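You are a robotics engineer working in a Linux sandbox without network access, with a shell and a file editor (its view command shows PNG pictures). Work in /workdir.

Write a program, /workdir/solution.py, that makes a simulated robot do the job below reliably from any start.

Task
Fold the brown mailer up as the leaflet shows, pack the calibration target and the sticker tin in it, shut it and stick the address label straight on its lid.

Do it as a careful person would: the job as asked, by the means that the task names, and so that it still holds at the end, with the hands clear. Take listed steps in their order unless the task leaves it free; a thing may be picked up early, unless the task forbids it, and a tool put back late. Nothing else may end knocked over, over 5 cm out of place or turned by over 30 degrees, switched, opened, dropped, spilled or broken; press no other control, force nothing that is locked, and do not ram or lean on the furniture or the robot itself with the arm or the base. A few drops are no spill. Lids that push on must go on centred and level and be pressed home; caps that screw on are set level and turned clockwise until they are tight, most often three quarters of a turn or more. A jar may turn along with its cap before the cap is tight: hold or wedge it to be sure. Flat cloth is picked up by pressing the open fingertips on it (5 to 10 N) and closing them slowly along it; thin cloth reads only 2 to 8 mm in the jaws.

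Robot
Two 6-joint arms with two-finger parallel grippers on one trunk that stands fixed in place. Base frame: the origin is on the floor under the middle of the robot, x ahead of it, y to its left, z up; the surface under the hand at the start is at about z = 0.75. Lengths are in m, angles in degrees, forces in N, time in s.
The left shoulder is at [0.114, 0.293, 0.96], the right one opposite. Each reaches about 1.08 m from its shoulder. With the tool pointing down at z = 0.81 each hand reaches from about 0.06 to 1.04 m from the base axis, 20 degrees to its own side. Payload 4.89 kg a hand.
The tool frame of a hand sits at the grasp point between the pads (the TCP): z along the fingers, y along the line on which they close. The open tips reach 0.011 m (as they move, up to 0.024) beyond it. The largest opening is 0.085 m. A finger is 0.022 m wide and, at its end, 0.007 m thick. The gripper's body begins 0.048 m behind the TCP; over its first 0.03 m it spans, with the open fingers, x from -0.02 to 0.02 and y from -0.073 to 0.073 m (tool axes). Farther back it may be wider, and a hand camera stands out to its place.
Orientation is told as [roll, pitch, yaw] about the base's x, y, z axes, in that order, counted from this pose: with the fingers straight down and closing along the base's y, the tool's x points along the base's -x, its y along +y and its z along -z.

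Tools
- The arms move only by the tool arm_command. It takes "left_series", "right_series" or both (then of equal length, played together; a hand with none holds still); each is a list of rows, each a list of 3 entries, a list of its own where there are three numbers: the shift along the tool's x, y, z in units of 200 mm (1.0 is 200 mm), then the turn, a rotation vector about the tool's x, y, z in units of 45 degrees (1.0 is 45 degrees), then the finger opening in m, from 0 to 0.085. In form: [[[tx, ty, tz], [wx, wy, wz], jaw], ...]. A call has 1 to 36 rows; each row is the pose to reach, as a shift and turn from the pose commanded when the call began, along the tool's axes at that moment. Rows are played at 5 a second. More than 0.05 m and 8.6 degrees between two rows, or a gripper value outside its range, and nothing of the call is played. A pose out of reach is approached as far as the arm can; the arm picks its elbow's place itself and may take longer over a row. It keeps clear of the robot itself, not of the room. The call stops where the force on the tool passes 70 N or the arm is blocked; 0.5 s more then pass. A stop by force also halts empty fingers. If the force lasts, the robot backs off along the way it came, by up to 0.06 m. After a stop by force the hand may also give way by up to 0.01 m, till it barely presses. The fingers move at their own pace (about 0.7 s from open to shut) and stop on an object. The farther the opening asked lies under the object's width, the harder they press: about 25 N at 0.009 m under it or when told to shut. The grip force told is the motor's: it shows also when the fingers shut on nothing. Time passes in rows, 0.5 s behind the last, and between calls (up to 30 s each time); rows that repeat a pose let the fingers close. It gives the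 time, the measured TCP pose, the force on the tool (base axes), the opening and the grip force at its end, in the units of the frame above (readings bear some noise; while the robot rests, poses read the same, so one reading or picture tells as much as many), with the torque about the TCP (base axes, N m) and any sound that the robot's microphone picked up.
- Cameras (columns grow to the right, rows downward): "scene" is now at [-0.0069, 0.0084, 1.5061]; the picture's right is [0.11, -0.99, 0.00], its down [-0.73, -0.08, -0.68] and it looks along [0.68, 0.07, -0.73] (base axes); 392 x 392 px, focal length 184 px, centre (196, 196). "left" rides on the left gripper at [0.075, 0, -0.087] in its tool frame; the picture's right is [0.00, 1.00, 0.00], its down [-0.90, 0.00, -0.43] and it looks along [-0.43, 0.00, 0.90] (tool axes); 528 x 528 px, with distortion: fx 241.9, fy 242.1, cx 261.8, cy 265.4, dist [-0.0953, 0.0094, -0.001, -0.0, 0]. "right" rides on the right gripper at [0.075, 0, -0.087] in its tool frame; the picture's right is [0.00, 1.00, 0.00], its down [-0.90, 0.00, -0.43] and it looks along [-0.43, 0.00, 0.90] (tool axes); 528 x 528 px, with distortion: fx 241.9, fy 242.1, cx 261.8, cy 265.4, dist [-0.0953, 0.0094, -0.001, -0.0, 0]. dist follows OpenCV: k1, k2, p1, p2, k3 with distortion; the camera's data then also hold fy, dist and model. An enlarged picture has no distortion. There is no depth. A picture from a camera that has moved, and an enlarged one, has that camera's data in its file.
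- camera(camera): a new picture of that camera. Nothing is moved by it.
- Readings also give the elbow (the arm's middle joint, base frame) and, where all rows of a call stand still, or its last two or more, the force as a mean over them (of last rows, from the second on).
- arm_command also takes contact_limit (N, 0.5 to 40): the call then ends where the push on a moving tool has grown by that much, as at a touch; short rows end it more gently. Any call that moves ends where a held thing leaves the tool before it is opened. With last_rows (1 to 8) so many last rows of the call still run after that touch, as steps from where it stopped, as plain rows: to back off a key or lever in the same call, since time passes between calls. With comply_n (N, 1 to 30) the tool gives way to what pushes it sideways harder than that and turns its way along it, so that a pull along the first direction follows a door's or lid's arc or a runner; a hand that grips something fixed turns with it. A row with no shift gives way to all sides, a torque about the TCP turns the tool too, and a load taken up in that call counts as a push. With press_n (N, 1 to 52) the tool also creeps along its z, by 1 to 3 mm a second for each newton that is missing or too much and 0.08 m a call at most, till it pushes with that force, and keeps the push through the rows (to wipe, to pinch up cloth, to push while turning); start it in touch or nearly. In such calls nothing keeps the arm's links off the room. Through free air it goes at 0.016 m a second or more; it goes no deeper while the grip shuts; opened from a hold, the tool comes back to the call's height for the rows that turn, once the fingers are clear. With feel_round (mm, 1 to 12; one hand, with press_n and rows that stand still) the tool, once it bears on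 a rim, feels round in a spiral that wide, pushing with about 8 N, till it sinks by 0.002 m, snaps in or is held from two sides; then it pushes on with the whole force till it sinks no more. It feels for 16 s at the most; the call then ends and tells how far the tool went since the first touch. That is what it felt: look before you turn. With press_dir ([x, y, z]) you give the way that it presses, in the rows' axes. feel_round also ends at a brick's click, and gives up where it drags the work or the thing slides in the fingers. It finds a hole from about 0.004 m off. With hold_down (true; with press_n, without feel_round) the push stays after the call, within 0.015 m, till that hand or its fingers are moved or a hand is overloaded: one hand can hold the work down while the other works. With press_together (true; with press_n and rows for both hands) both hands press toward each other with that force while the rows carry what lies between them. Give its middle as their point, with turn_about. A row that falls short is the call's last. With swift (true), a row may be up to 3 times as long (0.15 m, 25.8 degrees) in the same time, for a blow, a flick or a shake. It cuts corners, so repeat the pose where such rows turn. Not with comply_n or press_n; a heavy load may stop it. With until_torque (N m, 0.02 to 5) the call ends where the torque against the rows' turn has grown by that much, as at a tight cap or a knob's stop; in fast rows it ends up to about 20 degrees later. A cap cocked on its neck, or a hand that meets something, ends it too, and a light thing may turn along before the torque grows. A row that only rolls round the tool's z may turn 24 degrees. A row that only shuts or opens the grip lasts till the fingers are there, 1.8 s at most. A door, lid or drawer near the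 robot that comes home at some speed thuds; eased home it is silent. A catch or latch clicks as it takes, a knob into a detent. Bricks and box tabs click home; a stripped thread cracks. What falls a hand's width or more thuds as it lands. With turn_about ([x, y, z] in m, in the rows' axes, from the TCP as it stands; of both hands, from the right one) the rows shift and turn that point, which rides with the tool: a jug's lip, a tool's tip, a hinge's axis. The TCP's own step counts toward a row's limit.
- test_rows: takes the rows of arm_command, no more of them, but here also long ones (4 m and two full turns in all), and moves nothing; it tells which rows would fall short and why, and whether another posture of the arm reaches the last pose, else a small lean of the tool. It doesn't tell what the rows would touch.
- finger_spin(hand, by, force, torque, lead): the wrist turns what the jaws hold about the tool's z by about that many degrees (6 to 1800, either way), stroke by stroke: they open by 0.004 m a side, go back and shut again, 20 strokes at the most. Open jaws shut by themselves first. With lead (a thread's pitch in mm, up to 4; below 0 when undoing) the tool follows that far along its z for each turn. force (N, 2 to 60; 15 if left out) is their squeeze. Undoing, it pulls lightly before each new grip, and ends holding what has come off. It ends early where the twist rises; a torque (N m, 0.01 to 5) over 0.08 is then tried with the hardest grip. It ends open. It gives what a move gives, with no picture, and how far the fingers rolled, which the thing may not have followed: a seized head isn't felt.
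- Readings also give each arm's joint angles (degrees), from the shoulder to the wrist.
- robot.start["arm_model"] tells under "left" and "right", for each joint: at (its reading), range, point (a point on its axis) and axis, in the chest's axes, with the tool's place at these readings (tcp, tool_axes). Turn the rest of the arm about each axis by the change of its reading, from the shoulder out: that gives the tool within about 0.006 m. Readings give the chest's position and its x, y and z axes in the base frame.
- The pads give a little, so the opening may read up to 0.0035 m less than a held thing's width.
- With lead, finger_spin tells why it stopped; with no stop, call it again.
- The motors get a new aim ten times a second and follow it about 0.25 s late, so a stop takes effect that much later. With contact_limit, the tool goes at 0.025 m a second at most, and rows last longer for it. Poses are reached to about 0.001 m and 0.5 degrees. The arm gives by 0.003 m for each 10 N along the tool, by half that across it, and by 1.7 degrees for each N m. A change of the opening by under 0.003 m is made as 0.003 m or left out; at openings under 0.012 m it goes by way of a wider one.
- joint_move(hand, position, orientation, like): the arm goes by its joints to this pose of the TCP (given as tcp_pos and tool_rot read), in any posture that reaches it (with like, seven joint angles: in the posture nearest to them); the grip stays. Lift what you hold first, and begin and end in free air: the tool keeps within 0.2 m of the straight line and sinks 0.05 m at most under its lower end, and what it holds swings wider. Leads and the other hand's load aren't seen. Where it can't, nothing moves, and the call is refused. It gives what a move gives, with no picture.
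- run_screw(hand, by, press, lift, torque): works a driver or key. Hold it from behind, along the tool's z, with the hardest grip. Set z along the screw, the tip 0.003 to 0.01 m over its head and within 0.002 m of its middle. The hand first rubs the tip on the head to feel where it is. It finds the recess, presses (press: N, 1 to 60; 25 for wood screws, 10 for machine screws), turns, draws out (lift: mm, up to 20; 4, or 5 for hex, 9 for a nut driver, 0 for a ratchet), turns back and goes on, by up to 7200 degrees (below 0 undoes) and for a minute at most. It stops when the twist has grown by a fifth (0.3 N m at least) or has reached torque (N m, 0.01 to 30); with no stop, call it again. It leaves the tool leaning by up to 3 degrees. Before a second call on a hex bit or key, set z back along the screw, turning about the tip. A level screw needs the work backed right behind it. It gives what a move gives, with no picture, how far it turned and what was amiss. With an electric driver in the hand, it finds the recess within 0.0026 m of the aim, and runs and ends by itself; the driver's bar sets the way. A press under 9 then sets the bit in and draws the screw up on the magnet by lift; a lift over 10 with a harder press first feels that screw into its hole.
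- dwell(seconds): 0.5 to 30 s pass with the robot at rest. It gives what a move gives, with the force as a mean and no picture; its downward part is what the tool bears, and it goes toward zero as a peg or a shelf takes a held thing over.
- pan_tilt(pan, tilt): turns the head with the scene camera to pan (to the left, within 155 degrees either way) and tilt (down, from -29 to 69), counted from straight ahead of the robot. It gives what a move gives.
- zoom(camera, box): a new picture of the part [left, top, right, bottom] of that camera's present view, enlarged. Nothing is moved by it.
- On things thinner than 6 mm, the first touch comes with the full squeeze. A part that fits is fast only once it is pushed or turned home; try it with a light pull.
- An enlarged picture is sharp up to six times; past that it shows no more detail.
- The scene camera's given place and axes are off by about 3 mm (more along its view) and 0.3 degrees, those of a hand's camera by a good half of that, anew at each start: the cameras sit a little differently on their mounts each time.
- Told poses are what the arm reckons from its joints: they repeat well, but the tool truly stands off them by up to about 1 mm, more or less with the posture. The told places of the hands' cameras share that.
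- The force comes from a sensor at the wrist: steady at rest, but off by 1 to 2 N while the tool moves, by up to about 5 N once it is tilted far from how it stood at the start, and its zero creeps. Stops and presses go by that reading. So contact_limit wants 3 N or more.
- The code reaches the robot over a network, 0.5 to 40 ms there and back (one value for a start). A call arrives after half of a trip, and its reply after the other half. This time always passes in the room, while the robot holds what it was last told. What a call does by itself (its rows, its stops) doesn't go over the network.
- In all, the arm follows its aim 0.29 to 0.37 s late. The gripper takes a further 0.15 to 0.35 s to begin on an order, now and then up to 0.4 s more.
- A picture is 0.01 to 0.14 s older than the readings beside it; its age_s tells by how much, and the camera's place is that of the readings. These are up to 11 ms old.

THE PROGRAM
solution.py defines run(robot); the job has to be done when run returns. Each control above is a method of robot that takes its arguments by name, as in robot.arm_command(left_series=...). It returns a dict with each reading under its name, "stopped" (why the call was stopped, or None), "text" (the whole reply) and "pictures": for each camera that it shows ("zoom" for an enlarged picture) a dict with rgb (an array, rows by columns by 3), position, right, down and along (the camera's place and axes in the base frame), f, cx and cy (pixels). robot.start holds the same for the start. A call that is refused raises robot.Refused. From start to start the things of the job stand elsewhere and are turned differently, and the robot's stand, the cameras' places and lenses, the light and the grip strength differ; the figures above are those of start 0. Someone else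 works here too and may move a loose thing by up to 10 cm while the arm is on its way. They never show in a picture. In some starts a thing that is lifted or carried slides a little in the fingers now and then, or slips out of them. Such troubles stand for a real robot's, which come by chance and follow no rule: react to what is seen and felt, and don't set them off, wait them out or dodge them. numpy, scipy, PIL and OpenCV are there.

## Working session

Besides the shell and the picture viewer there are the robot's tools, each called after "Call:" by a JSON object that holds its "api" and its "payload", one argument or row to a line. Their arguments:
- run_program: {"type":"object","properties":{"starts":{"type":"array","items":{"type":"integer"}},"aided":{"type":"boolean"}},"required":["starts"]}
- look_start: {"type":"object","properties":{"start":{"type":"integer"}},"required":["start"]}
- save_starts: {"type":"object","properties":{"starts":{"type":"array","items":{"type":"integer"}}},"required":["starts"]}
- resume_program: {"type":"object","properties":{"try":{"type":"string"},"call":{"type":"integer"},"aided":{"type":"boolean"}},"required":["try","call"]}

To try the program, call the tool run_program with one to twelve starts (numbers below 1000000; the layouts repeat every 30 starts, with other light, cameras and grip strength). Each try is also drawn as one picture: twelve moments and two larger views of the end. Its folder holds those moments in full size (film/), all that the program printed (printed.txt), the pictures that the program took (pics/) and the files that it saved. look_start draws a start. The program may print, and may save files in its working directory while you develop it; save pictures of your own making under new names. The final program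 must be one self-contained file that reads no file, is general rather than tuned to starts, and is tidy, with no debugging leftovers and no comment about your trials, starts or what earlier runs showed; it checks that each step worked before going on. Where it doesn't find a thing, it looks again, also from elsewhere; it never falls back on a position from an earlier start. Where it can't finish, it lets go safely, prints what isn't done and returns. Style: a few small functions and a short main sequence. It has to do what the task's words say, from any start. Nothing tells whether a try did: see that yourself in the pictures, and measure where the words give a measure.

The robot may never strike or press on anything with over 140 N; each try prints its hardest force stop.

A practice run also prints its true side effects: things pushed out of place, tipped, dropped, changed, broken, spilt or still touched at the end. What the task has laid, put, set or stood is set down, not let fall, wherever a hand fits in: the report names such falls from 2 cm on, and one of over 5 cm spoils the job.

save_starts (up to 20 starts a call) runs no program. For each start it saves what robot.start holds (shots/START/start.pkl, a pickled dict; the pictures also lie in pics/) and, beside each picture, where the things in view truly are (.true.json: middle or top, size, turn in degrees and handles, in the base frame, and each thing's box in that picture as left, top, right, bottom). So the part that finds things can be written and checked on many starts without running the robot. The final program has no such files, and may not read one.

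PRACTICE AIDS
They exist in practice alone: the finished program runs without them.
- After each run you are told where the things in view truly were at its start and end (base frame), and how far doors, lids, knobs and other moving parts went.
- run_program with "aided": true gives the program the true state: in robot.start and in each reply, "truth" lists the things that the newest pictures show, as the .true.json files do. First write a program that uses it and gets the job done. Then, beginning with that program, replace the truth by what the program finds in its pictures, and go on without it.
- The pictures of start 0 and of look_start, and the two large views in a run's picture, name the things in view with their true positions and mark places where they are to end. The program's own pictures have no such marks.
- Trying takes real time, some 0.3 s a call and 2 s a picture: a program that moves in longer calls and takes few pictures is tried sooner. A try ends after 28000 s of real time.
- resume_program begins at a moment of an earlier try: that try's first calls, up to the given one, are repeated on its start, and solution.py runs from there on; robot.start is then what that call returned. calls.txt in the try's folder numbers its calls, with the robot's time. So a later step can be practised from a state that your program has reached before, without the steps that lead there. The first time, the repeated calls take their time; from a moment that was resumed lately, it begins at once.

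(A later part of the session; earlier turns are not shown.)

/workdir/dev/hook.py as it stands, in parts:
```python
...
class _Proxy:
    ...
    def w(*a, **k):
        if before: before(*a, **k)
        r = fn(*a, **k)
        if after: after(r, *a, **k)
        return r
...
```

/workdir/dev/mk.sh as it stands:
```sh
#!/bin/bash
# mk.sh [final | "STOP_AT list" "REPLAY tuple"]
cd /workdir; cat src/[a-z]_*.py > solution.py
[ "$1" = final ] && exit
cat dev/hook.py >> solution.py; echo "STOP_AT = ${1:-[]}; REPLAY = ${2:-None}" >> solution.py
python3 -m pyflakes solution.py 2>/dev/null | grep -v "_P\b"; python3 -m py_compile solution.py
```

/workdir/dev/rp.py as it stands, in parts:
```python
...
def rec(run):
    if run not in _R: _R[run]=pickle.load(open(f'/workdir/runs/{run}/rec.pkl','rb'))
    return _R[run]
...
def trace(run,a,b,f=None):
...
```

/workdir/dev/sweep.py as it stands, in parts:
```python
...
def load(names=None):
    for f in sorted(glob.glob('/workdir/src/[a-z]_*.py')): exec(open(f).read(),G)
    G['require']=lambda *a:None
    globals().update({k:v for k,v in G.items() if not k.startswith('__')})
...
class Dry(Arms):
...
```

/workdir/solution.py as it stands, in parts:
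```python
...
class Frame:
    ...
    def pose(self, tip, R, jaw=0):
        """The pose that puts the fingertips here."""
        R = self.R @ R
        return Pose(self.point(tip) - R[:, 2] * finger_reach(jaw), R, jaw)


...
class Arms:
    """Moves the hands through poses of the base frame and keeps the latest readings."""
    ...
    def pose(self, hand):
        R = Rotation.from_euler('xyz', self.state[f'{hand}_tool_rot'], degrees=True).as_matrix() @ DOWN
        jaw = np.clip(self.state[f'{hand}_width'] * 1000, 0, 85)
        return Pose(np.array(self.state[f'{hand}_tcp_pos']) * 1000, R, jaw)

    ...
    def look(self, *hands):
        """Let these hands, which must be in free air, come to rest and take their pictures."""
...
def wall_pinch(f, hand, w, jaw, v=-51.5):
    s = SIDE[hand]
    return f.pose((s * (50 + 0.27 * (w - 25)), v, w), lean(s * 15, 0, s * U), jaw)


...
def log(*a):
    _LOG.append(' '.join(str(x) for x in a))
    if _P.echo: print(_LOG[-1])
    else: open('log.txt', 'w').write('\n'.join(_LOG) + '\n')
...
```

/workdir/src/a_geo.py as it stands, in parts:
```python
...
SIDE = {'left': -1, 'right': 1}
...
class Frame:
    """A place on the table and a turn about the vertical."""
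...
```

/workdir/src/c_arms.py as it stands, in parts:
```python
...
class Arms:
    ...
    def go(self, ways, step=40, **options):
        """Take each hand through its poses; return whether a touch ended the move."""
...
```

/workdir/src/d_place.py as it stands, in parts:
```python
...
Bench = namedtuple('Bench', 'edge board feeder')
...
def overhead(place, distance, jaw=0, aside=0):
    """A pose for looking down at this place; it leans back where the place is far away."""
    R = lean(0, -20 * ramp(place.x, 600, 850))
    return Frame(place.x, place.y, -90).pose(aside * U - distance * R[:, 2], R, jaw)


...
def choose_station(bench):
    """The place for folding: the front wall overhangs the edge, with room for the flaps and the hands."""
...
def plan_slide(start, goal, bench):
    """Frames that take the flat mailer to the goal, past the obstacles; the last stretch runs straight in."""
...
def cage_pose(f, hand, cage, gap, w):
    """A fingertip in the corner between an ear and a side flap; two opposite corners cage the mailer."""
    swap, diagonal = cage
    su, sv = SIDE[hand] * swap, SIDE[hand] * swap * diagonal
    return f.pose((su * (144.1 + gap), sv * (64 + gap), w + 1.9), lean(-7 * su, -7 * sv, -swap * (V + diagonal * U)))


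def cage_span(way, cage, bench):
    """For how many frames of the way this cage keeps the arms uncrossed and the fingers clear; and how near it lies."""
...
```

Call:
{"api": "run_program", "payload": {
  "starts": [27,29],
  "aided": true
}}

```text
start 27: the program ran to its end; ended at 557 s after 290 calls; force stops 0; side effects: none; picture: runs/064_start27/film.png
truly, at the start (base frame, m): brown mailer middle [0.697, 0.073, 0.751], turned -9.0 degrees; calibration target middle [0.759, 0.427, 0.766], turned -88.0 degrees; brown mailer inside top [0.698, 0.077, 0.753], turned -9.0 degrees; sticker tin middle [0.845, 0.422, 0.766], turned -100.0 degrees; address label middle [0.62, -0.33, 0.825], turned -53.0 degrees; label feeder middle [0.669, -0.293, 0.787], turned -53.0 degrees; brown mailer left front ear middle [0.579, 0.012, 0.751], turned to -0.0 degrees (shut 90.0, open 0.0); brown mailer left lid wing middle [0.625, 0.246, 0.751], turned to 0.0 degrees (shut 90.0, open 0.0); brown mailer front wall middle [0.685, -0.006, 0.751], turned to 0.0 degrees (shut 90.0, open 0.0); brown mailer tuck flap middle [0.733, 0.305, 0.751], turned to -0.0 degrees (shut 90.0, open 0.0); brown mailer left outer wall middle [0.581, 0.091, 0.751], turned to -0.0 degrees (shut 90.0, open 0.0); brown mailer left wall top middle [0.549, 0.096, 0.751], turned to -0.0 degrees (shut 90.0, open 0.0); brown mailer left back ear middle [0.603, 0.168, 0.751], turned to 0.0 degrees (shut 90.0, open 0.0); brown mailer left inner wall middle [0.518, 0.101, 0.751], turned to -0.0 degrees (shut 90.0, open 0.0); brown mailer lid middle [0.722, 0.231, 0.751], turned to -0.0 degrees (shut 90.0, open 0.0); kitting board middle [0.797, 0.425, 0.754], turned -93.0 degrees
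truly, at the end (base frame, m): address label middle [0.556, 0.04, 0.809], turned -88.0 degrees; brown mailer left wall top middle [0.552, 0.146, 0.809], turned to 91.1 degrees (shut 90.0, open 0.0); brown mailer right wall top middle [0.557, -0.025, 0.81], turned to 87.8 degrees (shut 90.0, open 0.0); brown mailer left lid wing middle [0.554, 0.136, 0.786], turned to 94.9 degrees (shut 90.0, open 0.0); brown mailer right lid wing middle [0.558, -0.014, 0.786], turned to 95.2 degrees (shut 90.0, open 0.0); brown mailer left outer wall middle [0.552, 0.149, 0.781], turned to 89.5 degrees (shut 90.0, open 0.0); brown mailer right outer wall middle [0.557, -0.028, 0.781], turned to 89.5 degrees (shut 90.0, open 0.0); brown mailer left inner wall middle [0.552, 0.142, 0.781], turned to 88.2 degrees (shut 90.0, open 0.0); brown mailer right inner wall middle [0.557, -0.021, 0.782], turned to 91.5 degrees (shut 90.0, open 0.0); brown mailer lid middle [0.555, 0.061, 0.807], turned to 91.5 degrees (shut 90.0, open 0.0); brown mailer back wall middle [0.606, 0.062, 0.781], turned to 91.2 degrees (shut 90.0, open 0.0); brown mailer front wall middle [0.503, 0.059, 0.78], turned to 89.3 degrees (shut 90.0, open 0.0); brown mailer tuck flap middle [0.506, 0.059, 0.779], turned to 88.0 degrees (shut 90.0, open 0.0); label feeder middle [0.669, -0.293, 0.787], turned -53.0 degrees; kitting board middle [0.797, 0.425, 0.754], turned -93.0 degrees
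truly, parts that move: brown mailer left front ear turns from 90 (shut) to 0 (open) degrees: -0 at the start, -12.7 to 115.3 on the way, 89.4 at the end; brown mailer left lid wing turns from 90 (shut) to 0 (open) degrees: 0 at the start, 0 to 166.4 on the way, 94.9 at the end; brown mailer front wall turns from 90 (shut) to 0 (open) degrees: 0 at the start, 0 to 140.9 on the way, 89.3 at the end; brown mailer tuck flap turns from 90 (shut) to 0 (open) degrees: -0 at the start, -17.8 to 104.7 on the way, 88 at the end; brown mailer left outer wall turns from 90 (shut) to 0 (open) degrees: -0 at the start, -0 to 90.4 on the way, 89.5 at the end; brown mailer left wall top turns from 90 (shut) to 0 (open) degrees: -0 at the start, -0 to 98.2 on the way, 91.1 at the end; brown mailer left back ear turns from 90 (shut) to 0 (open) degrees: 0 at the start, -28.8 to 115.4 on the way, 89.4 at the end; brown mailer left inner wall turns from 90 (shut) to 0 (open) degrees: -0 at the start, -0 to 110 on the way, 88.2 at the end

start 29: the program ran to its end; ended at 23 s after 16 calls; force stops 0; side effects: none; picture: runs/064_start29/film.png
truly, at the start (base frame, m): brown mailer middle [0.783, 0.161, 0.751], turned 153.0 degrees; calibration target middle [0.876, 0.398, 0.766], turned 69.0 degrees; brown mailer inside top [0.781, 0.157, 0.753], turned 153.0 degrees; sticker tin middle [0.799, 0.435, 0.766], turned 57.0 degrees; address label middle [0.739, -0.262, 0.825], turned -69.0 degrees; brown mailer tuck flap middle [0.675, -0.047, 0.751], turned to -0.0 degrees (shut 90.0, open 0.0); brown mailer right lid wing middle [0.622, 0.064, 0.751], turned to 0.0 degrees (shut 90.0, open 0.0); brown mailer lid middle [0.709, 0.019, 0.751], turned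 to -0.0 degrees (shut 90.0, open 0.0); label feeder middle [0.796, -0.241, 0.787], turned -69.0 degrees; brown mailer right front ear middle [0.724, 0.28, 0.751], turned to -0.0 degrees (shut 90.0, open 0.0); kitting board middle [0.842, 0.414, 0.754], turned 64.0 degrees; brown mailer right inner wall middle [0.622, 0.244, 0.751], turned to -0.0 degrees (shut 90.0, open 0.0); brown mailer left lid wing middle [0.796, -0.026, 0.751], turned to 0.0 degrees (shut 90.0, open 0.0); brown mailer right wall top middle [0.65, 0.23, 0.751], turned to -0.0 degrees (shut 90.0, open 0.0); brown mailer right outer wall middle [0.678, 0.215, 0.751], turned to -0.0 degrees (shut 90.0, open 0.0); brown mailer right back ear middle [0.651, 0.14, 0.751], turned to 0.0 degrees (shut 90.0, open 0.0)
truly, at the end (base frame, m): brown mailer middle [0.783, 0.161, 0.751], turned 153.0 degrees; calibration target middle [0.876, 0.398, 0.766], turned 69.0 degrees; brown mailer inside top [0.781, 0.157, 0.753], turned 153.0 degrees; sticker tin middle [0.799, 0.435, 0.766], turned 57.0 degrees; brown mailer left back ear middle [0.842, 0.041, 0.751], turned to 0.0 degrees (shut 90.0, open 0.0); brown mailer left lid wing middle [0.796, -0.026, 0.751], turned to 0.0 degrees (shut 90.0, open 0.0); brown mailer left outer wall middle [0.887, 0.107, 0.751], turned to -0.0 degrees (shut 90.0, open 0.0); brown mailer left wall top middle [0.916, 0.092, 0.751], turned to -0.0 degrees (shut 90.0, open 0.0); brown mailer right front ear middle [0.724, 0.28, 0.751], turned to -0.0 degrees (shut 90.0, open 0.0); brown mailer left inner wall middle [0.944, 0.077, 0.751], turned to -0.0 degrees (shut 90.0, open 0.0); brown mailer right wall top middle [0.65, 0.23, 0.751], turned to -0.0 degrees (shut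 90.0, open 0.0); brown mailer right outer wall middle [0.678, 0.215, 0.751], turned to -0.0 degrees (shut 90.0, open 0.0); brown mailer right inner wall middle [0.622, 0.244, 0.751], turned to -0.0 degrees (shut 90.0, open 0.0); brown mailer back wall middle [0.746, 0.089, 0.751], turned to -0.0 degrees (shut 90.0, open 0.0); brown mailer lid middle [0.709, 0.019, 0.751], turned to -0.0 degrees (shut 90.0, open 0.0); brown mailer left front ear middle [0.914, 0.182, 0.751], turned to -0.0 degrees (shut 90.0, open 0.0)
truly, parts that move: brown mailer tuck flap turns from 90 (shut) to 0 (open) degrees: -0 at the start, -0 to -0 on the way, -0 at the end; brown mailer right lid wing turns from 90 (shut) to 0 (open) degrees: 0 at the start, 0 to 0 on the way, 0 at the end; brown mailer lid turns from 90 (shut) to 0 (open) degrees: -0 at the start, -0 to -0 on the way, -0 at the end; brown mailer right front ear turns from 90 (shut) to 0 (open) degrees: -0 at the start, -0 to -0 on the way, -0 at the end; brown mailer right inner wall turns from 90 (shut) to 0 (open) degrees: -0 at the start, -0 to -0 on the way, -0 at the end; brown mailer left lid wing turns from 90 (shut) to 0 (open) degrees: 0 at the start, 0 to 0 on the way, 0 at the end; brown mailer right wall top turns from 90 (shut) to 0 (open) degrees: -0 at the start, -0 to -0 on the way, -0 at the end; brown mailer right outer wall turns from 90 (shut) to 0 (open) degrees: -0 at the start, -0 to -0 on the way, -0 at the end
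```

```bash
cd /workdir && dev/mk.sh final; cat runs/064_start29/log.txt | cut -c1-250; ls runs/063_start27; sed -n 1,45p runs/064_start27/log.txt | cut -c1-200; python3 - <<'E'
import sys; sys.path.insert(0,'/workdir/dev')
from rp import *
for i,(n,kw,r) in enumerate(rec('064_start29')):
    if 'reach' in r['text']: print(i,[l for l in r['text'].split('\n') if 'reach' in l])
    if n=='arm_command': print(i,r['left_tcp_pos'],r['right_tcp_pos'],r['left_joint angles'],r['right_joint angles'])
E
```

```text
#0 0s survey
   #4 feeder (796.8,-241.6,289.9) err(0.8,0.5,-1.1) sup 0.62
   edge 592.0 -90.0 board (843.8,412.5,64.4) err(-0.6,-2.2,0.4) blank (783.6,159.0,152.6) err(-1.5,1.5,-0.4) [-0.07 -0.14 -2.73  0.02 -0.03  0.02] [ 0.26  0.33  5.97 -0.02  0.09 -0.04]
   #12 mailer (784.1,159.4,152.6) err(-1.7,0.9,-0.4) sup 0.96 | 
#12 14s slide_to_station
   #13  right hand out of reach, approached as far as the arm can: r
PRINT Backing out because a pose is out of reach.
   #14  right hand out of reach, approached as far as the arm can: r
PRINT Stopped because a pose is out of reach. Not done: fold the mailer, pack the calibration target, pack the sticker tin, shut the lid, stick the label on.
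#14 19s let_go
   #16  right hand out of reach, approached as far as the arm can: r
end #16 23s real 23s cpu 5s | 
calls.txt
film
film.png
pics
printed.txt
solution.py
#0 0s survey
   #4 feeder (665.9,-292.8,306.5) err(-2.0,-2.4,-0.5) sup 0.70
   edge 490.0 -90.0 board (797.7,426.0,86.8) err(-1.1,0.6,-0.2) blank (697.4,74.3,351.1) err(0.2,1.4,0.1) [ 0.    0.11  0.38 -0.   -0.01 -0.  ] [ 0.12  0.68  1.07 -0.02  0.01 -0.04]
   #12 mailer (697.5,74.0,351.1) err(0.3,1.0,0.1) sup 0.96 | 
#12 14s slide_to_station
   #16 mailer (696.9,75.2,350.9) err(-0.5,2.2,-0.1) sup 0.72 | 
#16 20s slide_blank
   #18 stopped in row 4 (left hand): the force on the tool changed by as much
   #23 mailer (697.4,74.2,351.1) err(0.2,1.2,0.1) sup 0.95 | 
#23 30s slide_to_station
   #27 mailer (697.0,75.2,350.9) err(-0.3,2.2,-0.1) sup 0.74 | 
#27 36s slide_blank
   #35 mailer (519.9,58.7,-86.3) err(-0.7,-0.1,-0.3) sup 0.93 | 
#35 60s raise_front_wall
   #38 stopped in row 3 (left hand): the force on the tool changed by as much
   #47 mailer (520.7,58.3,-86.4) err(-0.3,-0.3,-0.4) sup 0.93 front=85 | front83
#47 89s crease_back_wall
   #50 stopped in row 3 (left hand): the force on the tool changed by as much
   #61 mailer (520.6,58.2,-86.3) err(-1.2,0.7,-0.3) sup 0.94 front=81 back=35 lid=6 | front80 back38
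#61 120s raise_back_wall
   #64 stopped in row 3 (right hand): the force on the tool changed by as muc
   #75 mailer (517.0,59.2,-86.1) err(-1.4,-2.9,-0.1) sup 0.76 front=85 back=82 lid=2 | front80 tuck-17 Lbe-12 back87 Rbe-12
#75 155s hold_front_wall left
#78 162s fold_ears left
   #87 mailer (512.4,58.6,-90.1) err(-0.6,-0.6,-0.1) sup 0.84 front=81 back=76 lid=0 | Lfe88 front80 tuck-17 Lbe81 back78 Rbe-12
#87 187s hold_front_wall right
#90 194s fold_ears right
   #99 mailer (511.6,61.5,-89.8) err(-0.5,-0.4,0.2) sup 0.87 front=81 back=77 lid=-0 | Lfe88 front80 tuck-17 Lbe81 back78 Rfe87 Rbe82
#99 217s hold_front_wall right
#102 224s right_back_wall right
#105 233s raise_side_wall right
#109 243s lock_side_wall right
   #120 stopped in row 4 (right hand): the force on the tool changed by as muc heard: click
   #126 mailer (512.3,61.1,-89.7) err(-1.1,1.3,0.3) sup 0.86 front=87 back=90 lid=-6 | Lfe88 front90 tuck-17 Lbe81 back84 Rfe89 Rout90 Rtop88 Rin91 Rbe89
#126 266s hold_front_wall left
#129 274s raise_side_wall left
#133 284s lock_side_wall left
   #138 stopped in row 2 (left hand): the held thing left the tool; the comman
   #145 stopped in row 4 (left hand): the force on the tool changed by as much heard: click
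   #151 mailer (511.3,59.8,-89.9) err(-0.8,0.3,0.1) sup 0.88 front=90 back=90 lid=-6 | Lfe89 front90 tuck-17 Lout90 Ltop91 Lbe89 Lin88 back88 Rfe89 Rout90 Rtop88 Rin92 Rbe89
#151 309s pack calibration target
   #155 mailer (511.3,59.9,-89.8) err(-0.9,0.3,0.2) sup 0.86 lid=-2 | Lfe89 front90 tuck-17 Lout90 Ltop91 Lbe89 Lin88 back88 Rfe89 Rout90 Rtop88 Rin92 Rbe89
   #155 calibration target None sup 0.04
   #155 inside None
#155 311s hold_front_wall left
1 [0.6594, 0.2592, 1.1438] [0.6604, -0.1398, 1.1439] [2.5, 15.5, 0.0, 72.1, 87.8, 90.0, 2.6] [13.4, 21.8, 0.0, 63.7, 85.5, 90.1, 13.5]
5 [0.7002, 0.2316, 1.0736] [0.6991, 0.0015, 1.0737] [4.9, 22.7, 0.0, 72.6, 95.2, 90.1, -85.2] [23.3, 38.1, 0.0, 48.8, 86.9, 90.0, -66.7]
9 [0.7167, 0.3095, 1.0056] [0.717, 0.0089, 1.0048] [-2.3, 18.0, 0.0, 94.6, 127.4, 89.4, -2.4] [25.3, 35.1, 0.0, 68.4, 116.5, 96.3, 24.3]
13 ['right hand out of reach, approached as far as the arm can: row 12 (row 12: joint 3 at its end (1 is at the shoulder); short by 0.015 m and 8.0 degrees)']
13 [0.6883, 0.2919, 0.9193] [0.8472, 0.024, 0.9267] [3.4, 26.5, 0.0, 91.1, 117.1, 100.4, 95.8] [22.7, 74.0, 0.0, 3.3, 78.9, 96.7, -61.9]
14 ['right hand out of reach, approached as far as the arm can: row 1 (row 1: joint 3 at its end (1 is at the shoulder); short by 0.02 m and 5.0 degrees)']
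14 [0.686, 0.291, 0.882] [0.8494, 0.0234, 0.917] [3.3, 29.3, 0.0, 92.5, 119.6, 99.7, 103.3] [22.7, 75.6, 0.0, 1.2, 78.2, 97.0, -64.4]
15 [0.6858, 0.2902, 0.9501] [0.8494, 0.0234, 0.9168] [3.3, 25.1, 0.0, 87.8, 110.8, 99.7, 103.3] [22.7, 75.7, 0.0, 1.2, 78.2, 97.0, -64.4]
16 ['right hand out of reach, approached as far as the arm can: row 4 (row 4: joint 3 at its end (1 is at the shoulder); short by 0.023 m and 0.0 degrees)']
16 [0.6859, 0.2901, 0.9501] [0.848, 0.023, 0.9274] [3.3, 25.1, 0.0, 87.8, 110.7, 99.7, 103.3] [22.7, 74.9, 0.0, 1.2, 77.8, 96.9, -64.4]
```

```bash
cd /workdir && ls dev; cat dev/sweep.py | head -80; cat dev/sw_slide.py
```

```text
cal.py
chk.py
common.py
e1.py
e2.py
e3.py
e4.py
e5.py
e6.py
e7.py
e8.py
ed.py
fake.py
geo.py
hook.py
last.sh
layouts.pkl
layouts_raw.pkl
lg.sh
lib2.py
lt.py
m1.py
m2.py
m3.py
mk.sh
mont.py
off.py
plan_rows.py
probe.py
probe_show.py
rows.pkl
rp.py
s1.py
s2.py
s3.py
slides.py
sw_all.py
sw_slide.py
sweep.py
vall.py
vitem.py
vt.py
xlib.py
"""offline replay of src steps"""
import sys,pickle,glob,numpy as np
sys.path.insert(0,'/workdir/dev')
import geo, fake as FK
G={}
def load(names=None):
    for f in sorted(glob.glob('/workdir/src/[a-z]_*.py')): exec(open(f).read(),G)
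    G['require']=lambda *a:None
    globals().update({k:v for k,v in G.items() if not k.startswith('__')})
load()
LAY=pickle.load(open('/workdir/dev/layouts.pkl','rb'))
def m(p): return (p.p/1000,p.R,p.jaw/1000)
def rect_gap(P,f,l,w,h):
    q=np.abs(f.local(P)-[0,0,h/2])-[l/2,w/2,h/2]; return (np.linalg.norm(np.maximum(q,0),axis=1)+np.minimum(q.max(1),0))
_HP={}
def hand_pts(pose):
    j=int(round(pose.jaw/5)*5)
    if j not in _HP: _HP[j]=np.vstack([geo.box_pts(c,R,h,.012) for n,c,R,h in geo.hand_boxes(j/1000)])*1000
    return _HP[j]@pose.R.T+pose.p
RAD={'fore':68,'w1':60,'w2':55,'w3':45}
class Dry(Arms):
    lim={'reach':-.5,'joint':3,'body':10,'arms':30,'hands':7,'table':12,'feeder':10,'board':4,'mailer':4}
    def __init__(s,edge=490,feeder=None,board=None,start=4):
        st=pickle.load(open(f'/workdir/shots/{start}/start.pkl','rb'))
        s.q={h:np.array(st[h+'_joint angles'])[geo.IDX] for h in SIDE}; s.aim={h:Pose(FK.fk(h,s.q[h])[0]*1000,FK.fk(h,s.q[h])[1],85) for h in SIDE}
        s.edge,s.feeder,s.board=edge,feeder,board; s.worst={}; s.out=[]; s.time=0; s.clicked={'left','right'}; s.trail=[]; s.low=[]; s.box=None; s.hits={}
    def keep(s,k,v,info=''):
        if k not in s.worst or v<s.worst[k][0]: s.worst[k]=(v,info)
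    def pose(s,h): return s.aim[h]
    def force(s,h): return np.zeros(3)
    def wait(s,t): s.time+=t
    def look(s,*h): s.time+=.8; return []
    def play(s,rows,**o):
        n=len(next(iter(rows.values()))); s.time+=.5+.2*n
        for i in range(n):
            for h,path in rows.items():
                po=s.aim[h]=path[i]
                if i%2 and i<n-1 and not getattr(s,'fine',0): continue
                q,e,_=geo.ik(h,po.p/1000,po.R,s.q[h]); s.keep('reach',-e*1000,h[0])
                if e<.002: s.q[h]=q
                v,k=FK.margins(h,q); s.keep('joint',v,h[0]+str(k)); C=geo.capsules(h,q); s.keep('body',FK.body_gap(C)*1000,h[0])
                s.keep('table',FK.table_link_gap(C,s.edge/1000)*1000,h[0]); P=hand_pts(po); s.low.append(P[P[:,2]<TABLE+90])
                far=P[(P-po.p)@po.R[:,2]<-10]; qq=np.c_[s.edge-far[:,0],far[:,2]-TABLE]; s.keep('table',(np.linalg.norm(np.maximum(qq,0),axis=1)+np.minimum(qq.max(1),0)).min()+6,h[0]+' hand')
                if s.feeder:
                    s.keep('feeder',min(rect_gap(P,s.feeder,120,118,75).min(),rect_gap(P,s.feeder.moved(0,-61),70,44,1).min() if 0 else 999),h[0])
                    if getattr(s,'label_there',True): s.keep('feeder',rect_gap(P-[0,0,75],s.feeder.moved(0,-61),70,44,1).min(),h[0]+' label')
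                    for nm,a,b,r in C:
                        if nm in RAD: s.keep('feeder',rect_gap(np.linspace(a,b,8)*1000,s.feeder.moved(0,-12),120,142,75).min()-RAD[nm],h[0]+nm)
                if s.board: s.keep('board',min(rect_gap(P,s.board,150,190,8).min(),rect_gap(P,s.board,100,150,25).min()),h[0])
                if s.box:
                    f,folds=s.box; M=getattr(s,'_M',None)
                    if M is None or M[0] is not s.box: M=s._M=(s.box,{nm:panel_pts(nm,f,folds) for nm in PANELS})
                    for (part,pan),d in geo.clear(m(po),M[1],.004).items():
                        if not part.startswith(('pad','tongue')): s.hits[h[0]+':'+part+'/'+pan]=min(s.hits.get(h[0]+':'+part+'/'+pan,9),d*1000)
            if i%3==0 or i==n-1:
                g=geo.arm_gap(s.q['left'],s.q['right']); s.keep('arms',g[0]*1000,g[1]+'/'+g[2])
                if np.linalg.norm(s.aim['left'].p-s.aim['right'].p)<220 and (i%6==0 or i==n-1): s.keep('hands',1000*geo.hand_gap(*[m(s.aim[h]) for h in SIDE]))
        return n,False
    def mark(s,tag):
        bad=' '.join(f'{k}={v:.0f}({i})' for k,(v,i) in s.worst.items() if v<s.lim[k])+''.join(f' {k}={v:.0f}' for k,v in s.hits.items())
        if bad: s.out.append(f'{tag}: {bad}')
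        s.worst={}; s.hits={}
_PP={}
def panel_pts(nm,f,folds):
    so=dict(zip(PANELS,mailer_shape(folds)))[nm]; k=len(so)//2; mid=(so[:k]+so[k:])/2
    if nm not in _PP:
        flat=PANELS[nm][3][:k,:2]; P=[p for a,b in zip(flat,np.roll(flat,-1,0)) for p in np.linspace(a,b,int(np.linalg.norm(b-a)/3)+2)]
        lo,hi=flat.min(0),flat.max(0); P+=[(u,v) for u in np.arange(lo[0],hi[0],5) for v in np.arange(lo[1],hi[1],5) if cv2.pointPolygonTest(flat.astype(np.float32),(float(u),float(v)),False)>0]
        _PP[nm]=np.c_[np.array(P),np.ones(len(P))]@np.linalg.pinv(np.c_[flat,np.ones(k)])
    return f.point(_PP[nm]@mid)/1000
import sys; sys.path.insert(0,"/workdir/dev")
import sweep
from sweep import *
from multiprocessing import Pool
def one(s):
    d=LAY[s]; b=Bench(Frame(d['edge'],0,-90),Frame(*d['board']),Frame(*d['feeder'])); st=choose_station(b); f=Frame(*d['mailer'])
    way=plan_slide(f,st,b); sw=wrap(st.yaw-f.yaw); out=f'{s} swing {sw:.0f} move {f.local(st.origin)[:2].round()} n={len(way)}'
    for cage in [(a,c) for a in (-1,1) for c in (-1,1)]:
        span,stretch=cage_span(way,cage,b)
        if span<3: continue
        a=Dry(d['edge'],b.feeder,b.board)
        over=Frame(min(f.moved(0,50).x,700),f.moved(0,50).y,-90)
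        a.go({h:[over.pose((k*115,0,300),lean(camera=k*U))] for h,k in SIDE.items()}); a.go({h:[overhead(f,240,aside=k*150)] for h,k in SIDE.items()}); a.worst={}
        a.go({h:[cage_pose(f,h,cage,8,130),cage_pose(f,h,cage,8,70)] for h in SIDE}); e=slide_blank(a,way[:span],cage); a.go({h:[overhead(e,240,aside=k*150)] for h,k in SIDE.items()}); a.mark('')
        out+=f'\n      {cage} {"MATCH" if cage[1]*sw<0 else "anti "} span {span} stretch {-stretch:.0f} {a.out}'
    return out
if __name__=='__main__':
    for o in Pool().imap(one,[int(a) for a in sys.argv[1:]] or range(20)): print(o,flush=True)
```

```bash
cd /workdir && cat > dev/sw29.py <<'E'
import sys; sys.path.insert(0,"/workdir/dev")
import sweep
from sweep import *
d=dict(edge=591,board=(842,414,64),feeder=(796,-241,-69),mailer=(783,161,153))
b=Bench(Frame(d['edge'],0,-90),Frame(*d['board']),Frame(*d['feeder'])); st=choose_station(b); f=Frame(*d['mailer'])
way=plan_slide(f,st,b); print('station',st.x,st.y,len(way)); print(np.array([(w.x,w.y,w.yaw) for w in way[::4]]).round())
for cage in [(a,c) for a in (-1,1) for c in (-1,1)]:
    print(cage,cage_span(way,cage,b),[cage_pose(f,h,cage,8,0).p.round() for h in SIDE])
    for k in range(0,len(way),4):
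        a=Dry(d['edge'],b.feeder,b.board)
        a.go({h:[overhead(f,240,aside=s*150)] for h,s in SIDE.items()}); a.worst={}
        P={h:cage_pose(way[k],h,cage,8,0) for h in SIDE}
        if P['left'].p[1]-P['right'].p[1]<-120: continue
        a.go({h:[cage_pose(way[k],h,cage,8,130),P[h]] for h in SIDE})
        W_=[P[h].p-242*P[h].R[:,2] for h in SIDE]
        print('   ',k,'dy %.0f'%(P['left'].p[1]-P['right'].p[1]),'stretch',[round(np.hypot(w[0]-60,w[1]-y)) for w,y in zip(W_,(420,-420))],{k:(round(v),i) for k,(v,i) in a.worst.items() if k in('reach','arms','joint','board','feeder')})
E
python3 dev/sw29.py; python3 - <<'E'
import pickle
st=pickle.load(open('/workdir/shots/4/start.pkl','rb'))
for h in('left','right'): print(h,st['arm_model'][h]['point'],st['arm_model'][h]['tcp'])
E
```

```text
station 613.0 60.0 41
[[783. 161. 153.]
 [773. 150. 167.]
 [763. 139. 181.]
 [752. 128. 194.]
 [737. 117. 207.]
 [718. 106. 219.]
 [699.  95. 231.]
 [680.  85. 243.]
 [662.  74. 255.]
 [643.  63. 267.]
 [611.  60. -90.]]
(-1, -1) (np.int64(3), np.float64(-836.1794071628714)) [array([681., 290., 775.]), array([885.,  32., 775.])]
    0 dy 259 stretch [656, 949] {'reach': (-37, 'r'), 'joint': (-17, 'r2'), 'feeder': (134, 'rfore'), 'board': (91, 'l'), 'arms': (151, 'w3/w2')}
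    4 dy 203 stretch [639, 963] {'reach': (-47, 'r'), 'joint': (-32, 'r2'), 'feeder': (110, 'rfore'), 'board': (129, 'l'), 'arms': (125, 'w3/w2')}
    8 dy 135 stretch [631, 974] {'reach': (-61, 'r'), 'joint': (-23, 'r2'), 'feeder': (120, 'rfore'), 'board': (168, 'l'), 'arms': (91, 'w3/w2')}
    12 dy 60 stretch [633, 980] {'reach': (-70, 'r'), 'joint': (-19, 'r2'), 'feeder': (133, 'rfore'), 'board': (161, 'r'), 'arms': (49, 'w3/w2')}
    16 dy -14 stretch [639, 976] {'reach': (-68, 'r'), 'joint': (-22, 'r2'), 'feeder': (135, 'rfore'), 'board': (134, 'r'), 'arms': (10, 'w3/w2')}
    20 dy -83 stretch [649, 964] {'reach': (-51, 'r'), 'joint': (-24, 'r2'), 'feeder': (142, 'rfore'), 'board': (122, 'r'), 'arms': (-18, 'w2/w2')}
(-1, 1) (np.int64(0), np.float64(-946.0620333109892)) [array([619., 167., 775.]), array([947., 155., 775.])]
    0 dy 12 stretch [644, 1017] {'reach': (-101, 'r'), 'joint': (-27, 'r2'), 'feeder': (115, 'rfore'), 'board': (121, 'r'), 'arms': (75, 'w3/w3')}
    4 dy -66 stretch [651, 1020] {'reach': (-104, 'r'), 'joint': (-27, 'r2'), 'feeder': (122, 'rfore'), 'board': (101, 'r'), 'arms': (29, 'w3/w2')}
(1, -1) (np.int64(0), np.float64(-813.789775461366)) [array([885.,  32., 775.]), array([681., 290., 775.])]
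    12 dy -60 stretch [872, 794] {'reach': (0, 'r'), 'joint': (17, 'l2'), 'feeder': (209, 'l'), 'board': (161, 'l'), 'arms': (25, 'w2/w3')}
    16 dy 14 stretch [850, 757] {'reach': (0, 'l'), 'joint': (26, 'l2'), 'feeder': (197, 'rw1'), 'board': (134, 'l'), 'arms': (48, 'w2/w3')}
    20 dy 83 stretch [821, 724] {'reach': (0, 'l'), 'joint': (33, 'l2'), 'feeder': (189, 'rw1'), 'board': (122, 'l'), 'arms': (78, 'w2/w2')}
    24 dy 146 stretch [788, 695] {'reach': (0, 'l'), 'joint': (45, 'l2'), 'feeder': (186, 'rw1'), 'board': (118, 'l'), 'arms': (96, 'w2/w3')}
    28 dy 204 stretch [751, 674] {'reach': (0, 'l'), 'joint': (52, 'l2'), 'feeder': (181, 'r'), 'board': (123, 'l'), 'arms': (121, 'w2/w2')}
    32 dy 253 stretch [713, 659] {'reach': (0, 'r'), 'joint': (54, 'r2'), 'feeder': (151, 'r'), 'board': (134, 'l'), 'arms': (145, 'w2/w2')}
    36 dy 291 stretch [673, 649] {'reach': (0, 'r'), 'joint': (53, 'r2'), 'feeder': (126, 'r'), 'board': (147, 'l'), 'arms': (161, 'w2/w3')}
    40 dy 298 stretch [638, 625] {'reach': (0, 'r'), 'joint': (52, 'r2'), 'feeder': (141, 'r'), 'board': (164, 'l'), 'arms': (164, 'w2/w3')}
(1, 1) (np.int64(0), np.float64(-844.7214301203227)) [array([947., 155., 775.]), array([619., 167., 775.])]
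    0 dy -12 stretch [892, 847] {'reach': (0, 'r'), 'joint': (-23, 'r5'), 'feeder': (237, 'rw1'), 'board': (121, 'l'), 'arms': (-7, 'w2/w2')}
    4 dy 66 stretch [878, 810] {'reach': (0, 'r'), 'joint': (-7, 'r5'), 'feeder': (215, 'rw1'), 'board': (101, 'l'), 'arms': (29, 'w2/w2')}
    8 dy 142 stretch [857, 780] {'reach': (0, 'r'), 'joint': (9, 'r5'), 'feeder': (194, 'rw1'), 'board': (81, 'l'), 'arms': (62, 'w2/w2')}
    12 dy 208 stretch [829, 757] {'reach': (0, 'r'), 'joint': (25, 'r5'), 'feeder': (176, 'rw1'), 'board': (58, 'l'), 'arms': (90, 'w2/w3')}
    16 dy 260 stretch [794, 739] {'reach': (0, 'r'), 'joint': (40, 'r5'), 'feeder': (163, 'rw1'), 'board': (61, 'l'), 'arms': (115, 'w2/w3')}
    20 dy 296 stretch [755, 725] {'reach': (0, 'r'), 'joint': (50, 'r2'), 'feeder': (144, 'r'), 'board': (75, 'l'), 'arms': (139, 'w2/w3')}
    24 dy 319 stretch [713, 715] {'reach': (0, 'r'), 'joint': (50, 'r2'), 'feeder': (120, 'r'), 'board': (97, 'l'), 'arms': (158, 'w2/w3')}
    28 dy 329 stretch [673, 711] {'reach': (0, 'r'), 'joint': (50, 'r2'), 'feeder': (103, 'r'), 'board': (122, 'l'), 'arms': (164, 'w3/w3')}
    32 dy 324 stretch [634, 712] {'reach': (0, 'r'), 'joint': (50, 'r2'), 'feeder': (90, 'r'), 'board': (146, 'l'), 'arms': (164, 'w3/w3')}
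    36 dy 305 stretch [598, 714] {'reach': (0, 'l'), 'joint': (47, 'l2'), 'feeder': (84, 'r'), 'board': (177, 'l'), 'arms': (164, 'w3/w3')}
    40 dy 298 stretch [565, 692] {'reach': (0, 'r'), 'joint': (42, 'l2'), 'feeder': (92, 'r'), 'board': (203, 'l'), 'arms': (164, 'w3/w3')}
left [[0.06, 0.42, 0.0], [0.0836, 0.284, 0.0], [0.0836, 0.284, 0.0], [0.1332, 0.4256, 0.4187], [0.5163, 0.492, 0.3687], [0.538, 0.3669, 0.3687], [0.6364, 0.3839, 0.2686]] [0.6363, 0.3838, 0.1265]
right [[0.06, -0.42, 0.0], [0.0227, -0.2871, 0.0], [0.0227, -0.2871, 0.0], [0.1161, -0.397, 0.4207], [0.4784, -0.2954, 0.3108], [0.4441, -0.1731, 0.3108], [0.5405, -0.1463, 0.2108]] [0.5405, -0.1464, 0.0687]
```

```bash
cd /workdir && python3 - <<'E'
from PIL import Image
d='runs/063_start27/pics/'
names=['109_left','140_left','170_left','110_right','141_right','171_right']
im=Image.new('RGB',(3*528,2*400))
for i,n in enumerate(names):
    p=Image.open(d+n+'.png').convert('RGB').crop((0,20,528,420)); im.paste(p,((i%3)*528,(i//3)*400))
im.save('/tmp/a.png')
E
python3 - <<'E'
import sys; sys.path.insert(0,'/workdir/dev')
from rp import *
trace('064_start27',99,124,Frame(512,60,-90))
E
```

```text
100 220s arm 12 L[-69.8 -58.8  95.7] F[-0.4 -0.6  0.2] j50.2   (array([-1.,  0.]), 0, 0) 
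101 223s arm 7 L[-50.4 -52.   25.2] F[-0.6 -0.5 -0.2] j2.6   (array([-1., -1.]), 0, 0) front90
102 224s arm 1 L[-49.3 -51.9  25.6] F[-0.6 -0.6 -0.3] j2.6   (array([-0., -1.]), 0, 0) 
103 228s arm 19 R[105.4  79.8 120. ] F[-0.5  0.4  1.3] j0.0   (array([-0., -1.]), 0, 0) back82
104 230s arm 5 R[105.1  52.3 120.2] F[ 0.3 -0.2  0.8] j0.0   (array([-0., -1.]), 0, 0) lid2 back93 Rwing3
105 233s arm 14 R[185.3  19.9 120.3] F[-0.  -0.3  0.2] j0.0   (array([-1., -1.]), 0, 0) back86
106 235s arm 6 R[230.5 -50.4  20.3] F[-0.5  0.5  0.9] j0.0   (array([-1., -1.]), 0, 0) 
107 237s arm 5 R[203.6 -45.2 -19.3] F[ 0.6 -0.1  0.6] j0.0   (array([-1., -1.]), 0, 0) Rout2
108 241s arm 17 R[100.5  -5.2  96.1] F[ 1.3 -0.2  0.4] j0.0   (array([-1., -1.]), 0, 0) Rfe89 Rout82 Rtop5 Rin5 Rbe88
109 243s arm 9 R[65.9 -4.4 65.8] F[ 1.9 -0.1  2. ] j0.0   (array([-1., -1.]), 0, 0) Rfe90 Rout90 Rtop75 Rin10 Rbe90
110 245s arm 5 R[76.9 -5.3 66.9] F[-0.2 -0.9  1.4] j42.2   (array([-1., -1.]), 0, 0) Rfe89 Rout83 Rtop83 Rbe88
111 249s arm 12 R[75.  -5.  16.3] F[-0.2 -0.4  1.7] j32.0   (array([-0., -1.]), 0, 0) Rout89 Rtop92 Rin62 Rbe90
112 250s arm 2 R[76.7 -5.1 16.7] F[-1.7 -0.6 -1. ] j28.4   (array([-0., -1.]), 0, 0) Rin66
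113 251s arm 2 R[79.4 -5.3 18.6] F[-1.8 -1.3 -3. ] j22.8   (array([ 1., -1.]), 0, 1) Rin71
114 252s arm 2 R[82.2 -5.4 20.8] F[-2.3 -0.6 -3.1] j17.2   (array([ 1., -1.]), 0, 1) Rtop78 Rin92
115 253s arm 2 R[83.7 -5.3 21.8] F[-2.7 -0.8 -3.3] j14.5   (array([ 1., -1.]), 0, 1) Rtop73 Rin101
116 254s arm 2 R[85.7 -5.4 22.1] F[-1.7 -1.  -3.6] j9.2   (array([ 1., -1.]), 0, 1) Rtop70 Rin110
117 255s arm 4 R[85.1 -5.4 19.4] F[-0.2 -0.9 -0.2] j9.2   (array([-0., -1.]), 0, 1) 
118 257s arm 2 R[85.2 -5.7 19. ] F[ 0.3 -0.7 -0.5] j30.4   (array([-0., -1.]), 0, 0) front90 Rtop74 Rin104
119 258s arm 4 R[84.6 -0.5 67.5] F[ 0.7 -0.8 -0.2] j0.0   (array([-0., -1.]), 0, 0) 
120 260s arm 4 R[84.  -0.4 62.8] F[ 0.4 -0.7  0.7] j0.0 stopped in row 4 (right hand): the force click (array([-0., -1.]), 0, 0) Rtop88 Rin91
121 261s arm 1 R[ 84.6  -0.3 100.3] F[ 0.1 -0.6 -0.7] j0.0   (array([-0., -1.]), 0, 0) 
122 262s arm 5 L[-69.3 -56.2 100.3] F[-0.7 -0.8  0.1] j44.9   (array([-0., -1.]), 0, 0) 
123 265s arm 12 L[-151.    -0.5  240.2] F[-0.8 -0.6 -0.1] j0.0 R[148.7  -1.  240.2] F[ 0.4 -0.6 -0.4] j0.0   (array([-0., -1.]), 0, 0) 
124 266s dwe 0 L[-150.7   -1.   240.8] F[-0.3 -1.   0.3] j0.0 R[148.7  -1.  240.3] F[ 0.3 -0.7 -0.4] j0.0   (array([-0., -1.]), 0, 0) 
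```

View /tmp/a.png

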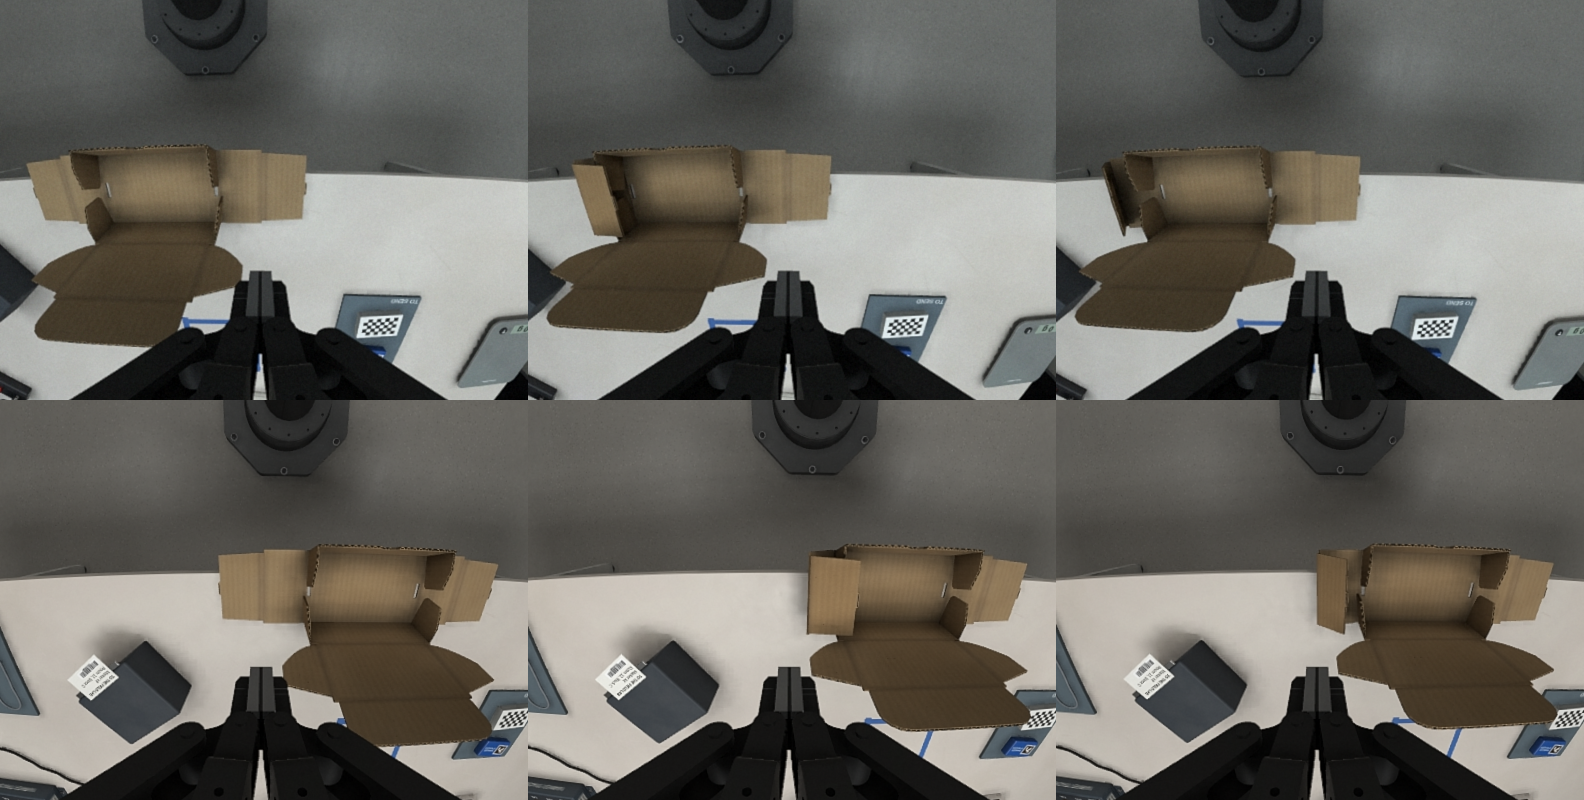

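```bash
cd /workdir && cat > dev/side_probe.py <<'E'

def _run(robot):
    arms = Arms(robot)
    station = Frame(512.3, 60, -90)
    log('left pose', arms.pose('left').p, 'planned', wall_pinch(station, 'left', 25, 0).p)
    arms.aim['left'] = arms.aim['left']._replace(jaw=0); arms.aim['right'] = arms.aim['right']._replace(jaw=0)
    for step in (right_back_wall, raise_side_wall, lock_side_wall):
        step(arms, station, 'right')
    arms.look('right')
E
dev/mk.sh && cat dev/side_probe.py >> solution.py
```

```text
(no output)
```

Call:
{"api": "resume_program", "payload": {
  "try": "063_start27",
  "call": 91,
  "aided": true
}}

```text
start 27: the program ran to its end; ended at 246 s after 22 calls; force stops 0; side effects: pk mailer front is still touched; picture: runs/065_start27/film.png
truly, at the start (base frame, m): brown mailer middle [0.697, 0.073, 0.751], turned -9.0 degrees; calibration target middle [0.759, 0.427, 0.766], turned -88.0 degrees; brown mailer inside top [0.698, 0.077, 0.753], turned -9.0 degrees; sticker tin middle [0.845, 0.422, 0.766], turned -100.0 degrees; address label middle [0.62, -0.33, 0.825], turned -53.0 degrees; label feeder middle [0.669, -0.293, 0.787], turned -53.0 degrees; brown mailer left front ear middle [0.579, 0.012, 0.751], turned to -0.0 degrees (shut 90.0, open 0.0); brown mailer left lid wing middle [0.625, 0.246, 0.751], turned to 0.0 degrees (shut 90.0, open 0.0); brown mailer front wall middle [0.685, -0.006, 0.751], turned to 0.0 degrees (shut 90.0, open 0.0); brown mailer tuck flap middle [0.733, 0.305, 0.751], turned to -0.0 degrees (shut 90.0, open 0.0); brown mailer left outer wall middle [0.581, 0.091, 0.751], turned to -0.0 degrees (shut 90.0, open 0.0); brown mailer left wall top middle [0.549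, 0.096, 0.751], turned to -0.0 degrees (shut 90.0, open 0.0); brown mailer left back ear middle [0.603, 0.168, 0.751], turned to 0.0 degrees (shut 90.0, open 0.0); brown mailer left inner wall middle [0.518, 0.101, 0.751], turned to -0.0 degrees (shut 90.0, open 0.0); brown mailer lid middle [0.722, 0.231, 0.751], turned to -0.0 degrees (shut 90.0, open 0.0); kitting board middle [0.797, 0.425, 0.754], turned -93.0 degrees
truly, at the end (base frame, m): brown mailer middle [0.511, 0.059, 0.752], turned -90.0 degrees; calibration target middle [0.759, 0.427, 0.766], turned -88.0 degrees; brown mailer inside top [0.515, 0.059, 0.753], turned -90.0 degrees; sticker tin middle [0.845, 0.422, 0.766], turned -100.0 degrees; address label middle [0.62, -0.33, 0.825], turned -53.0 degrees; brown mailer left front ear middle [0.482, 0.145, 0.779], turned to 87.3 degrees (shut 90.0, open 0.0); brown mailer right lid wing middle [0.565, -0.039, 0.86], turned to 1.3 degrees (shut 90.0, open 0.0); brown mailer front wall middle [0.46, 0.059, 0.78], turned to 90.1 degrees (shut 90.0, open 0.0); brown mailer right wall top middle [0.512, -0.026, 0.809], turned to 91.9 degrees (shut 90.0, open 0.0); brown mailer left back ear middle [0.541, 0.148, 0.78], turned to 80.8 degrees (shut 90.0, open 0.0); brown mailer left outer wall middle [0.511, 0.177, 0.752], turned to 0.6 degrees (shut 90.0, open 0.0); brown mailer right inner wall middle [0.512, -0.022, 0.781], turned to 87.4 degrees (shut 90.0, open 0.0); brown mailer right outer wall middle [0.512, -0.029, 0.781], turned to 89.5 degrees (shut 90.0, open 0.0); brown mailer right front ear middle [0.483, -0.026, 0.779], turned to 89.4 degrees (shut 90.0, open 0.0); brown mailer lid middle [0.565, 0.06, 0.859], turned to 0.9 degrees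 (shut 90.0, open 0.0); brown mailer left wall top middle [0.511, 0.209, 0.752], turned to 0.0 degrees (shut 90.0, open 0.0)
truly, parts that move: brown mailer left front ear turns from 90 (shut) to 0 (open) degrees: -0 at the start, -14.6 to 111.4 on the way, 87.3 at the end; brown mailer left lid wing turns from 90 (shut) to 0 (open) degrees: 0 at the start, 0 to 0.9 on the way, 0.8 at the end; brown mailer front wall turns from 90 (shut) to 0 (open) degrees: 0 at the start, 0 to 141.8 on the way, 90.1 at the end; brown mailer tuck flap turns from 90 (shut) to 0 (open) degrees: -0 at the start, -0 to 1 on the way, 0.9 at the end; brown mailer left outer wall turns from 90 (shut) to 0 (open) degrees: -0 at the start, -0 to 0.6 on the way, 0.6 at the end; brown mailer left wall top turns from 90 (shut) to 0 (open) degrees: -0 at the start, -0 to -0 on the way, 0 at the end; brown mailer left back ear turns from 90 (shut) to 0 (open) degrees: 0 at the start, -42.4 to 113.1 on the way, 80.8 at the end; brown mailer left inner wall turns from 90 (shut) to 0 (open) degrees: -0 at the start, -0 to -0 on the way, -0 at the end
```

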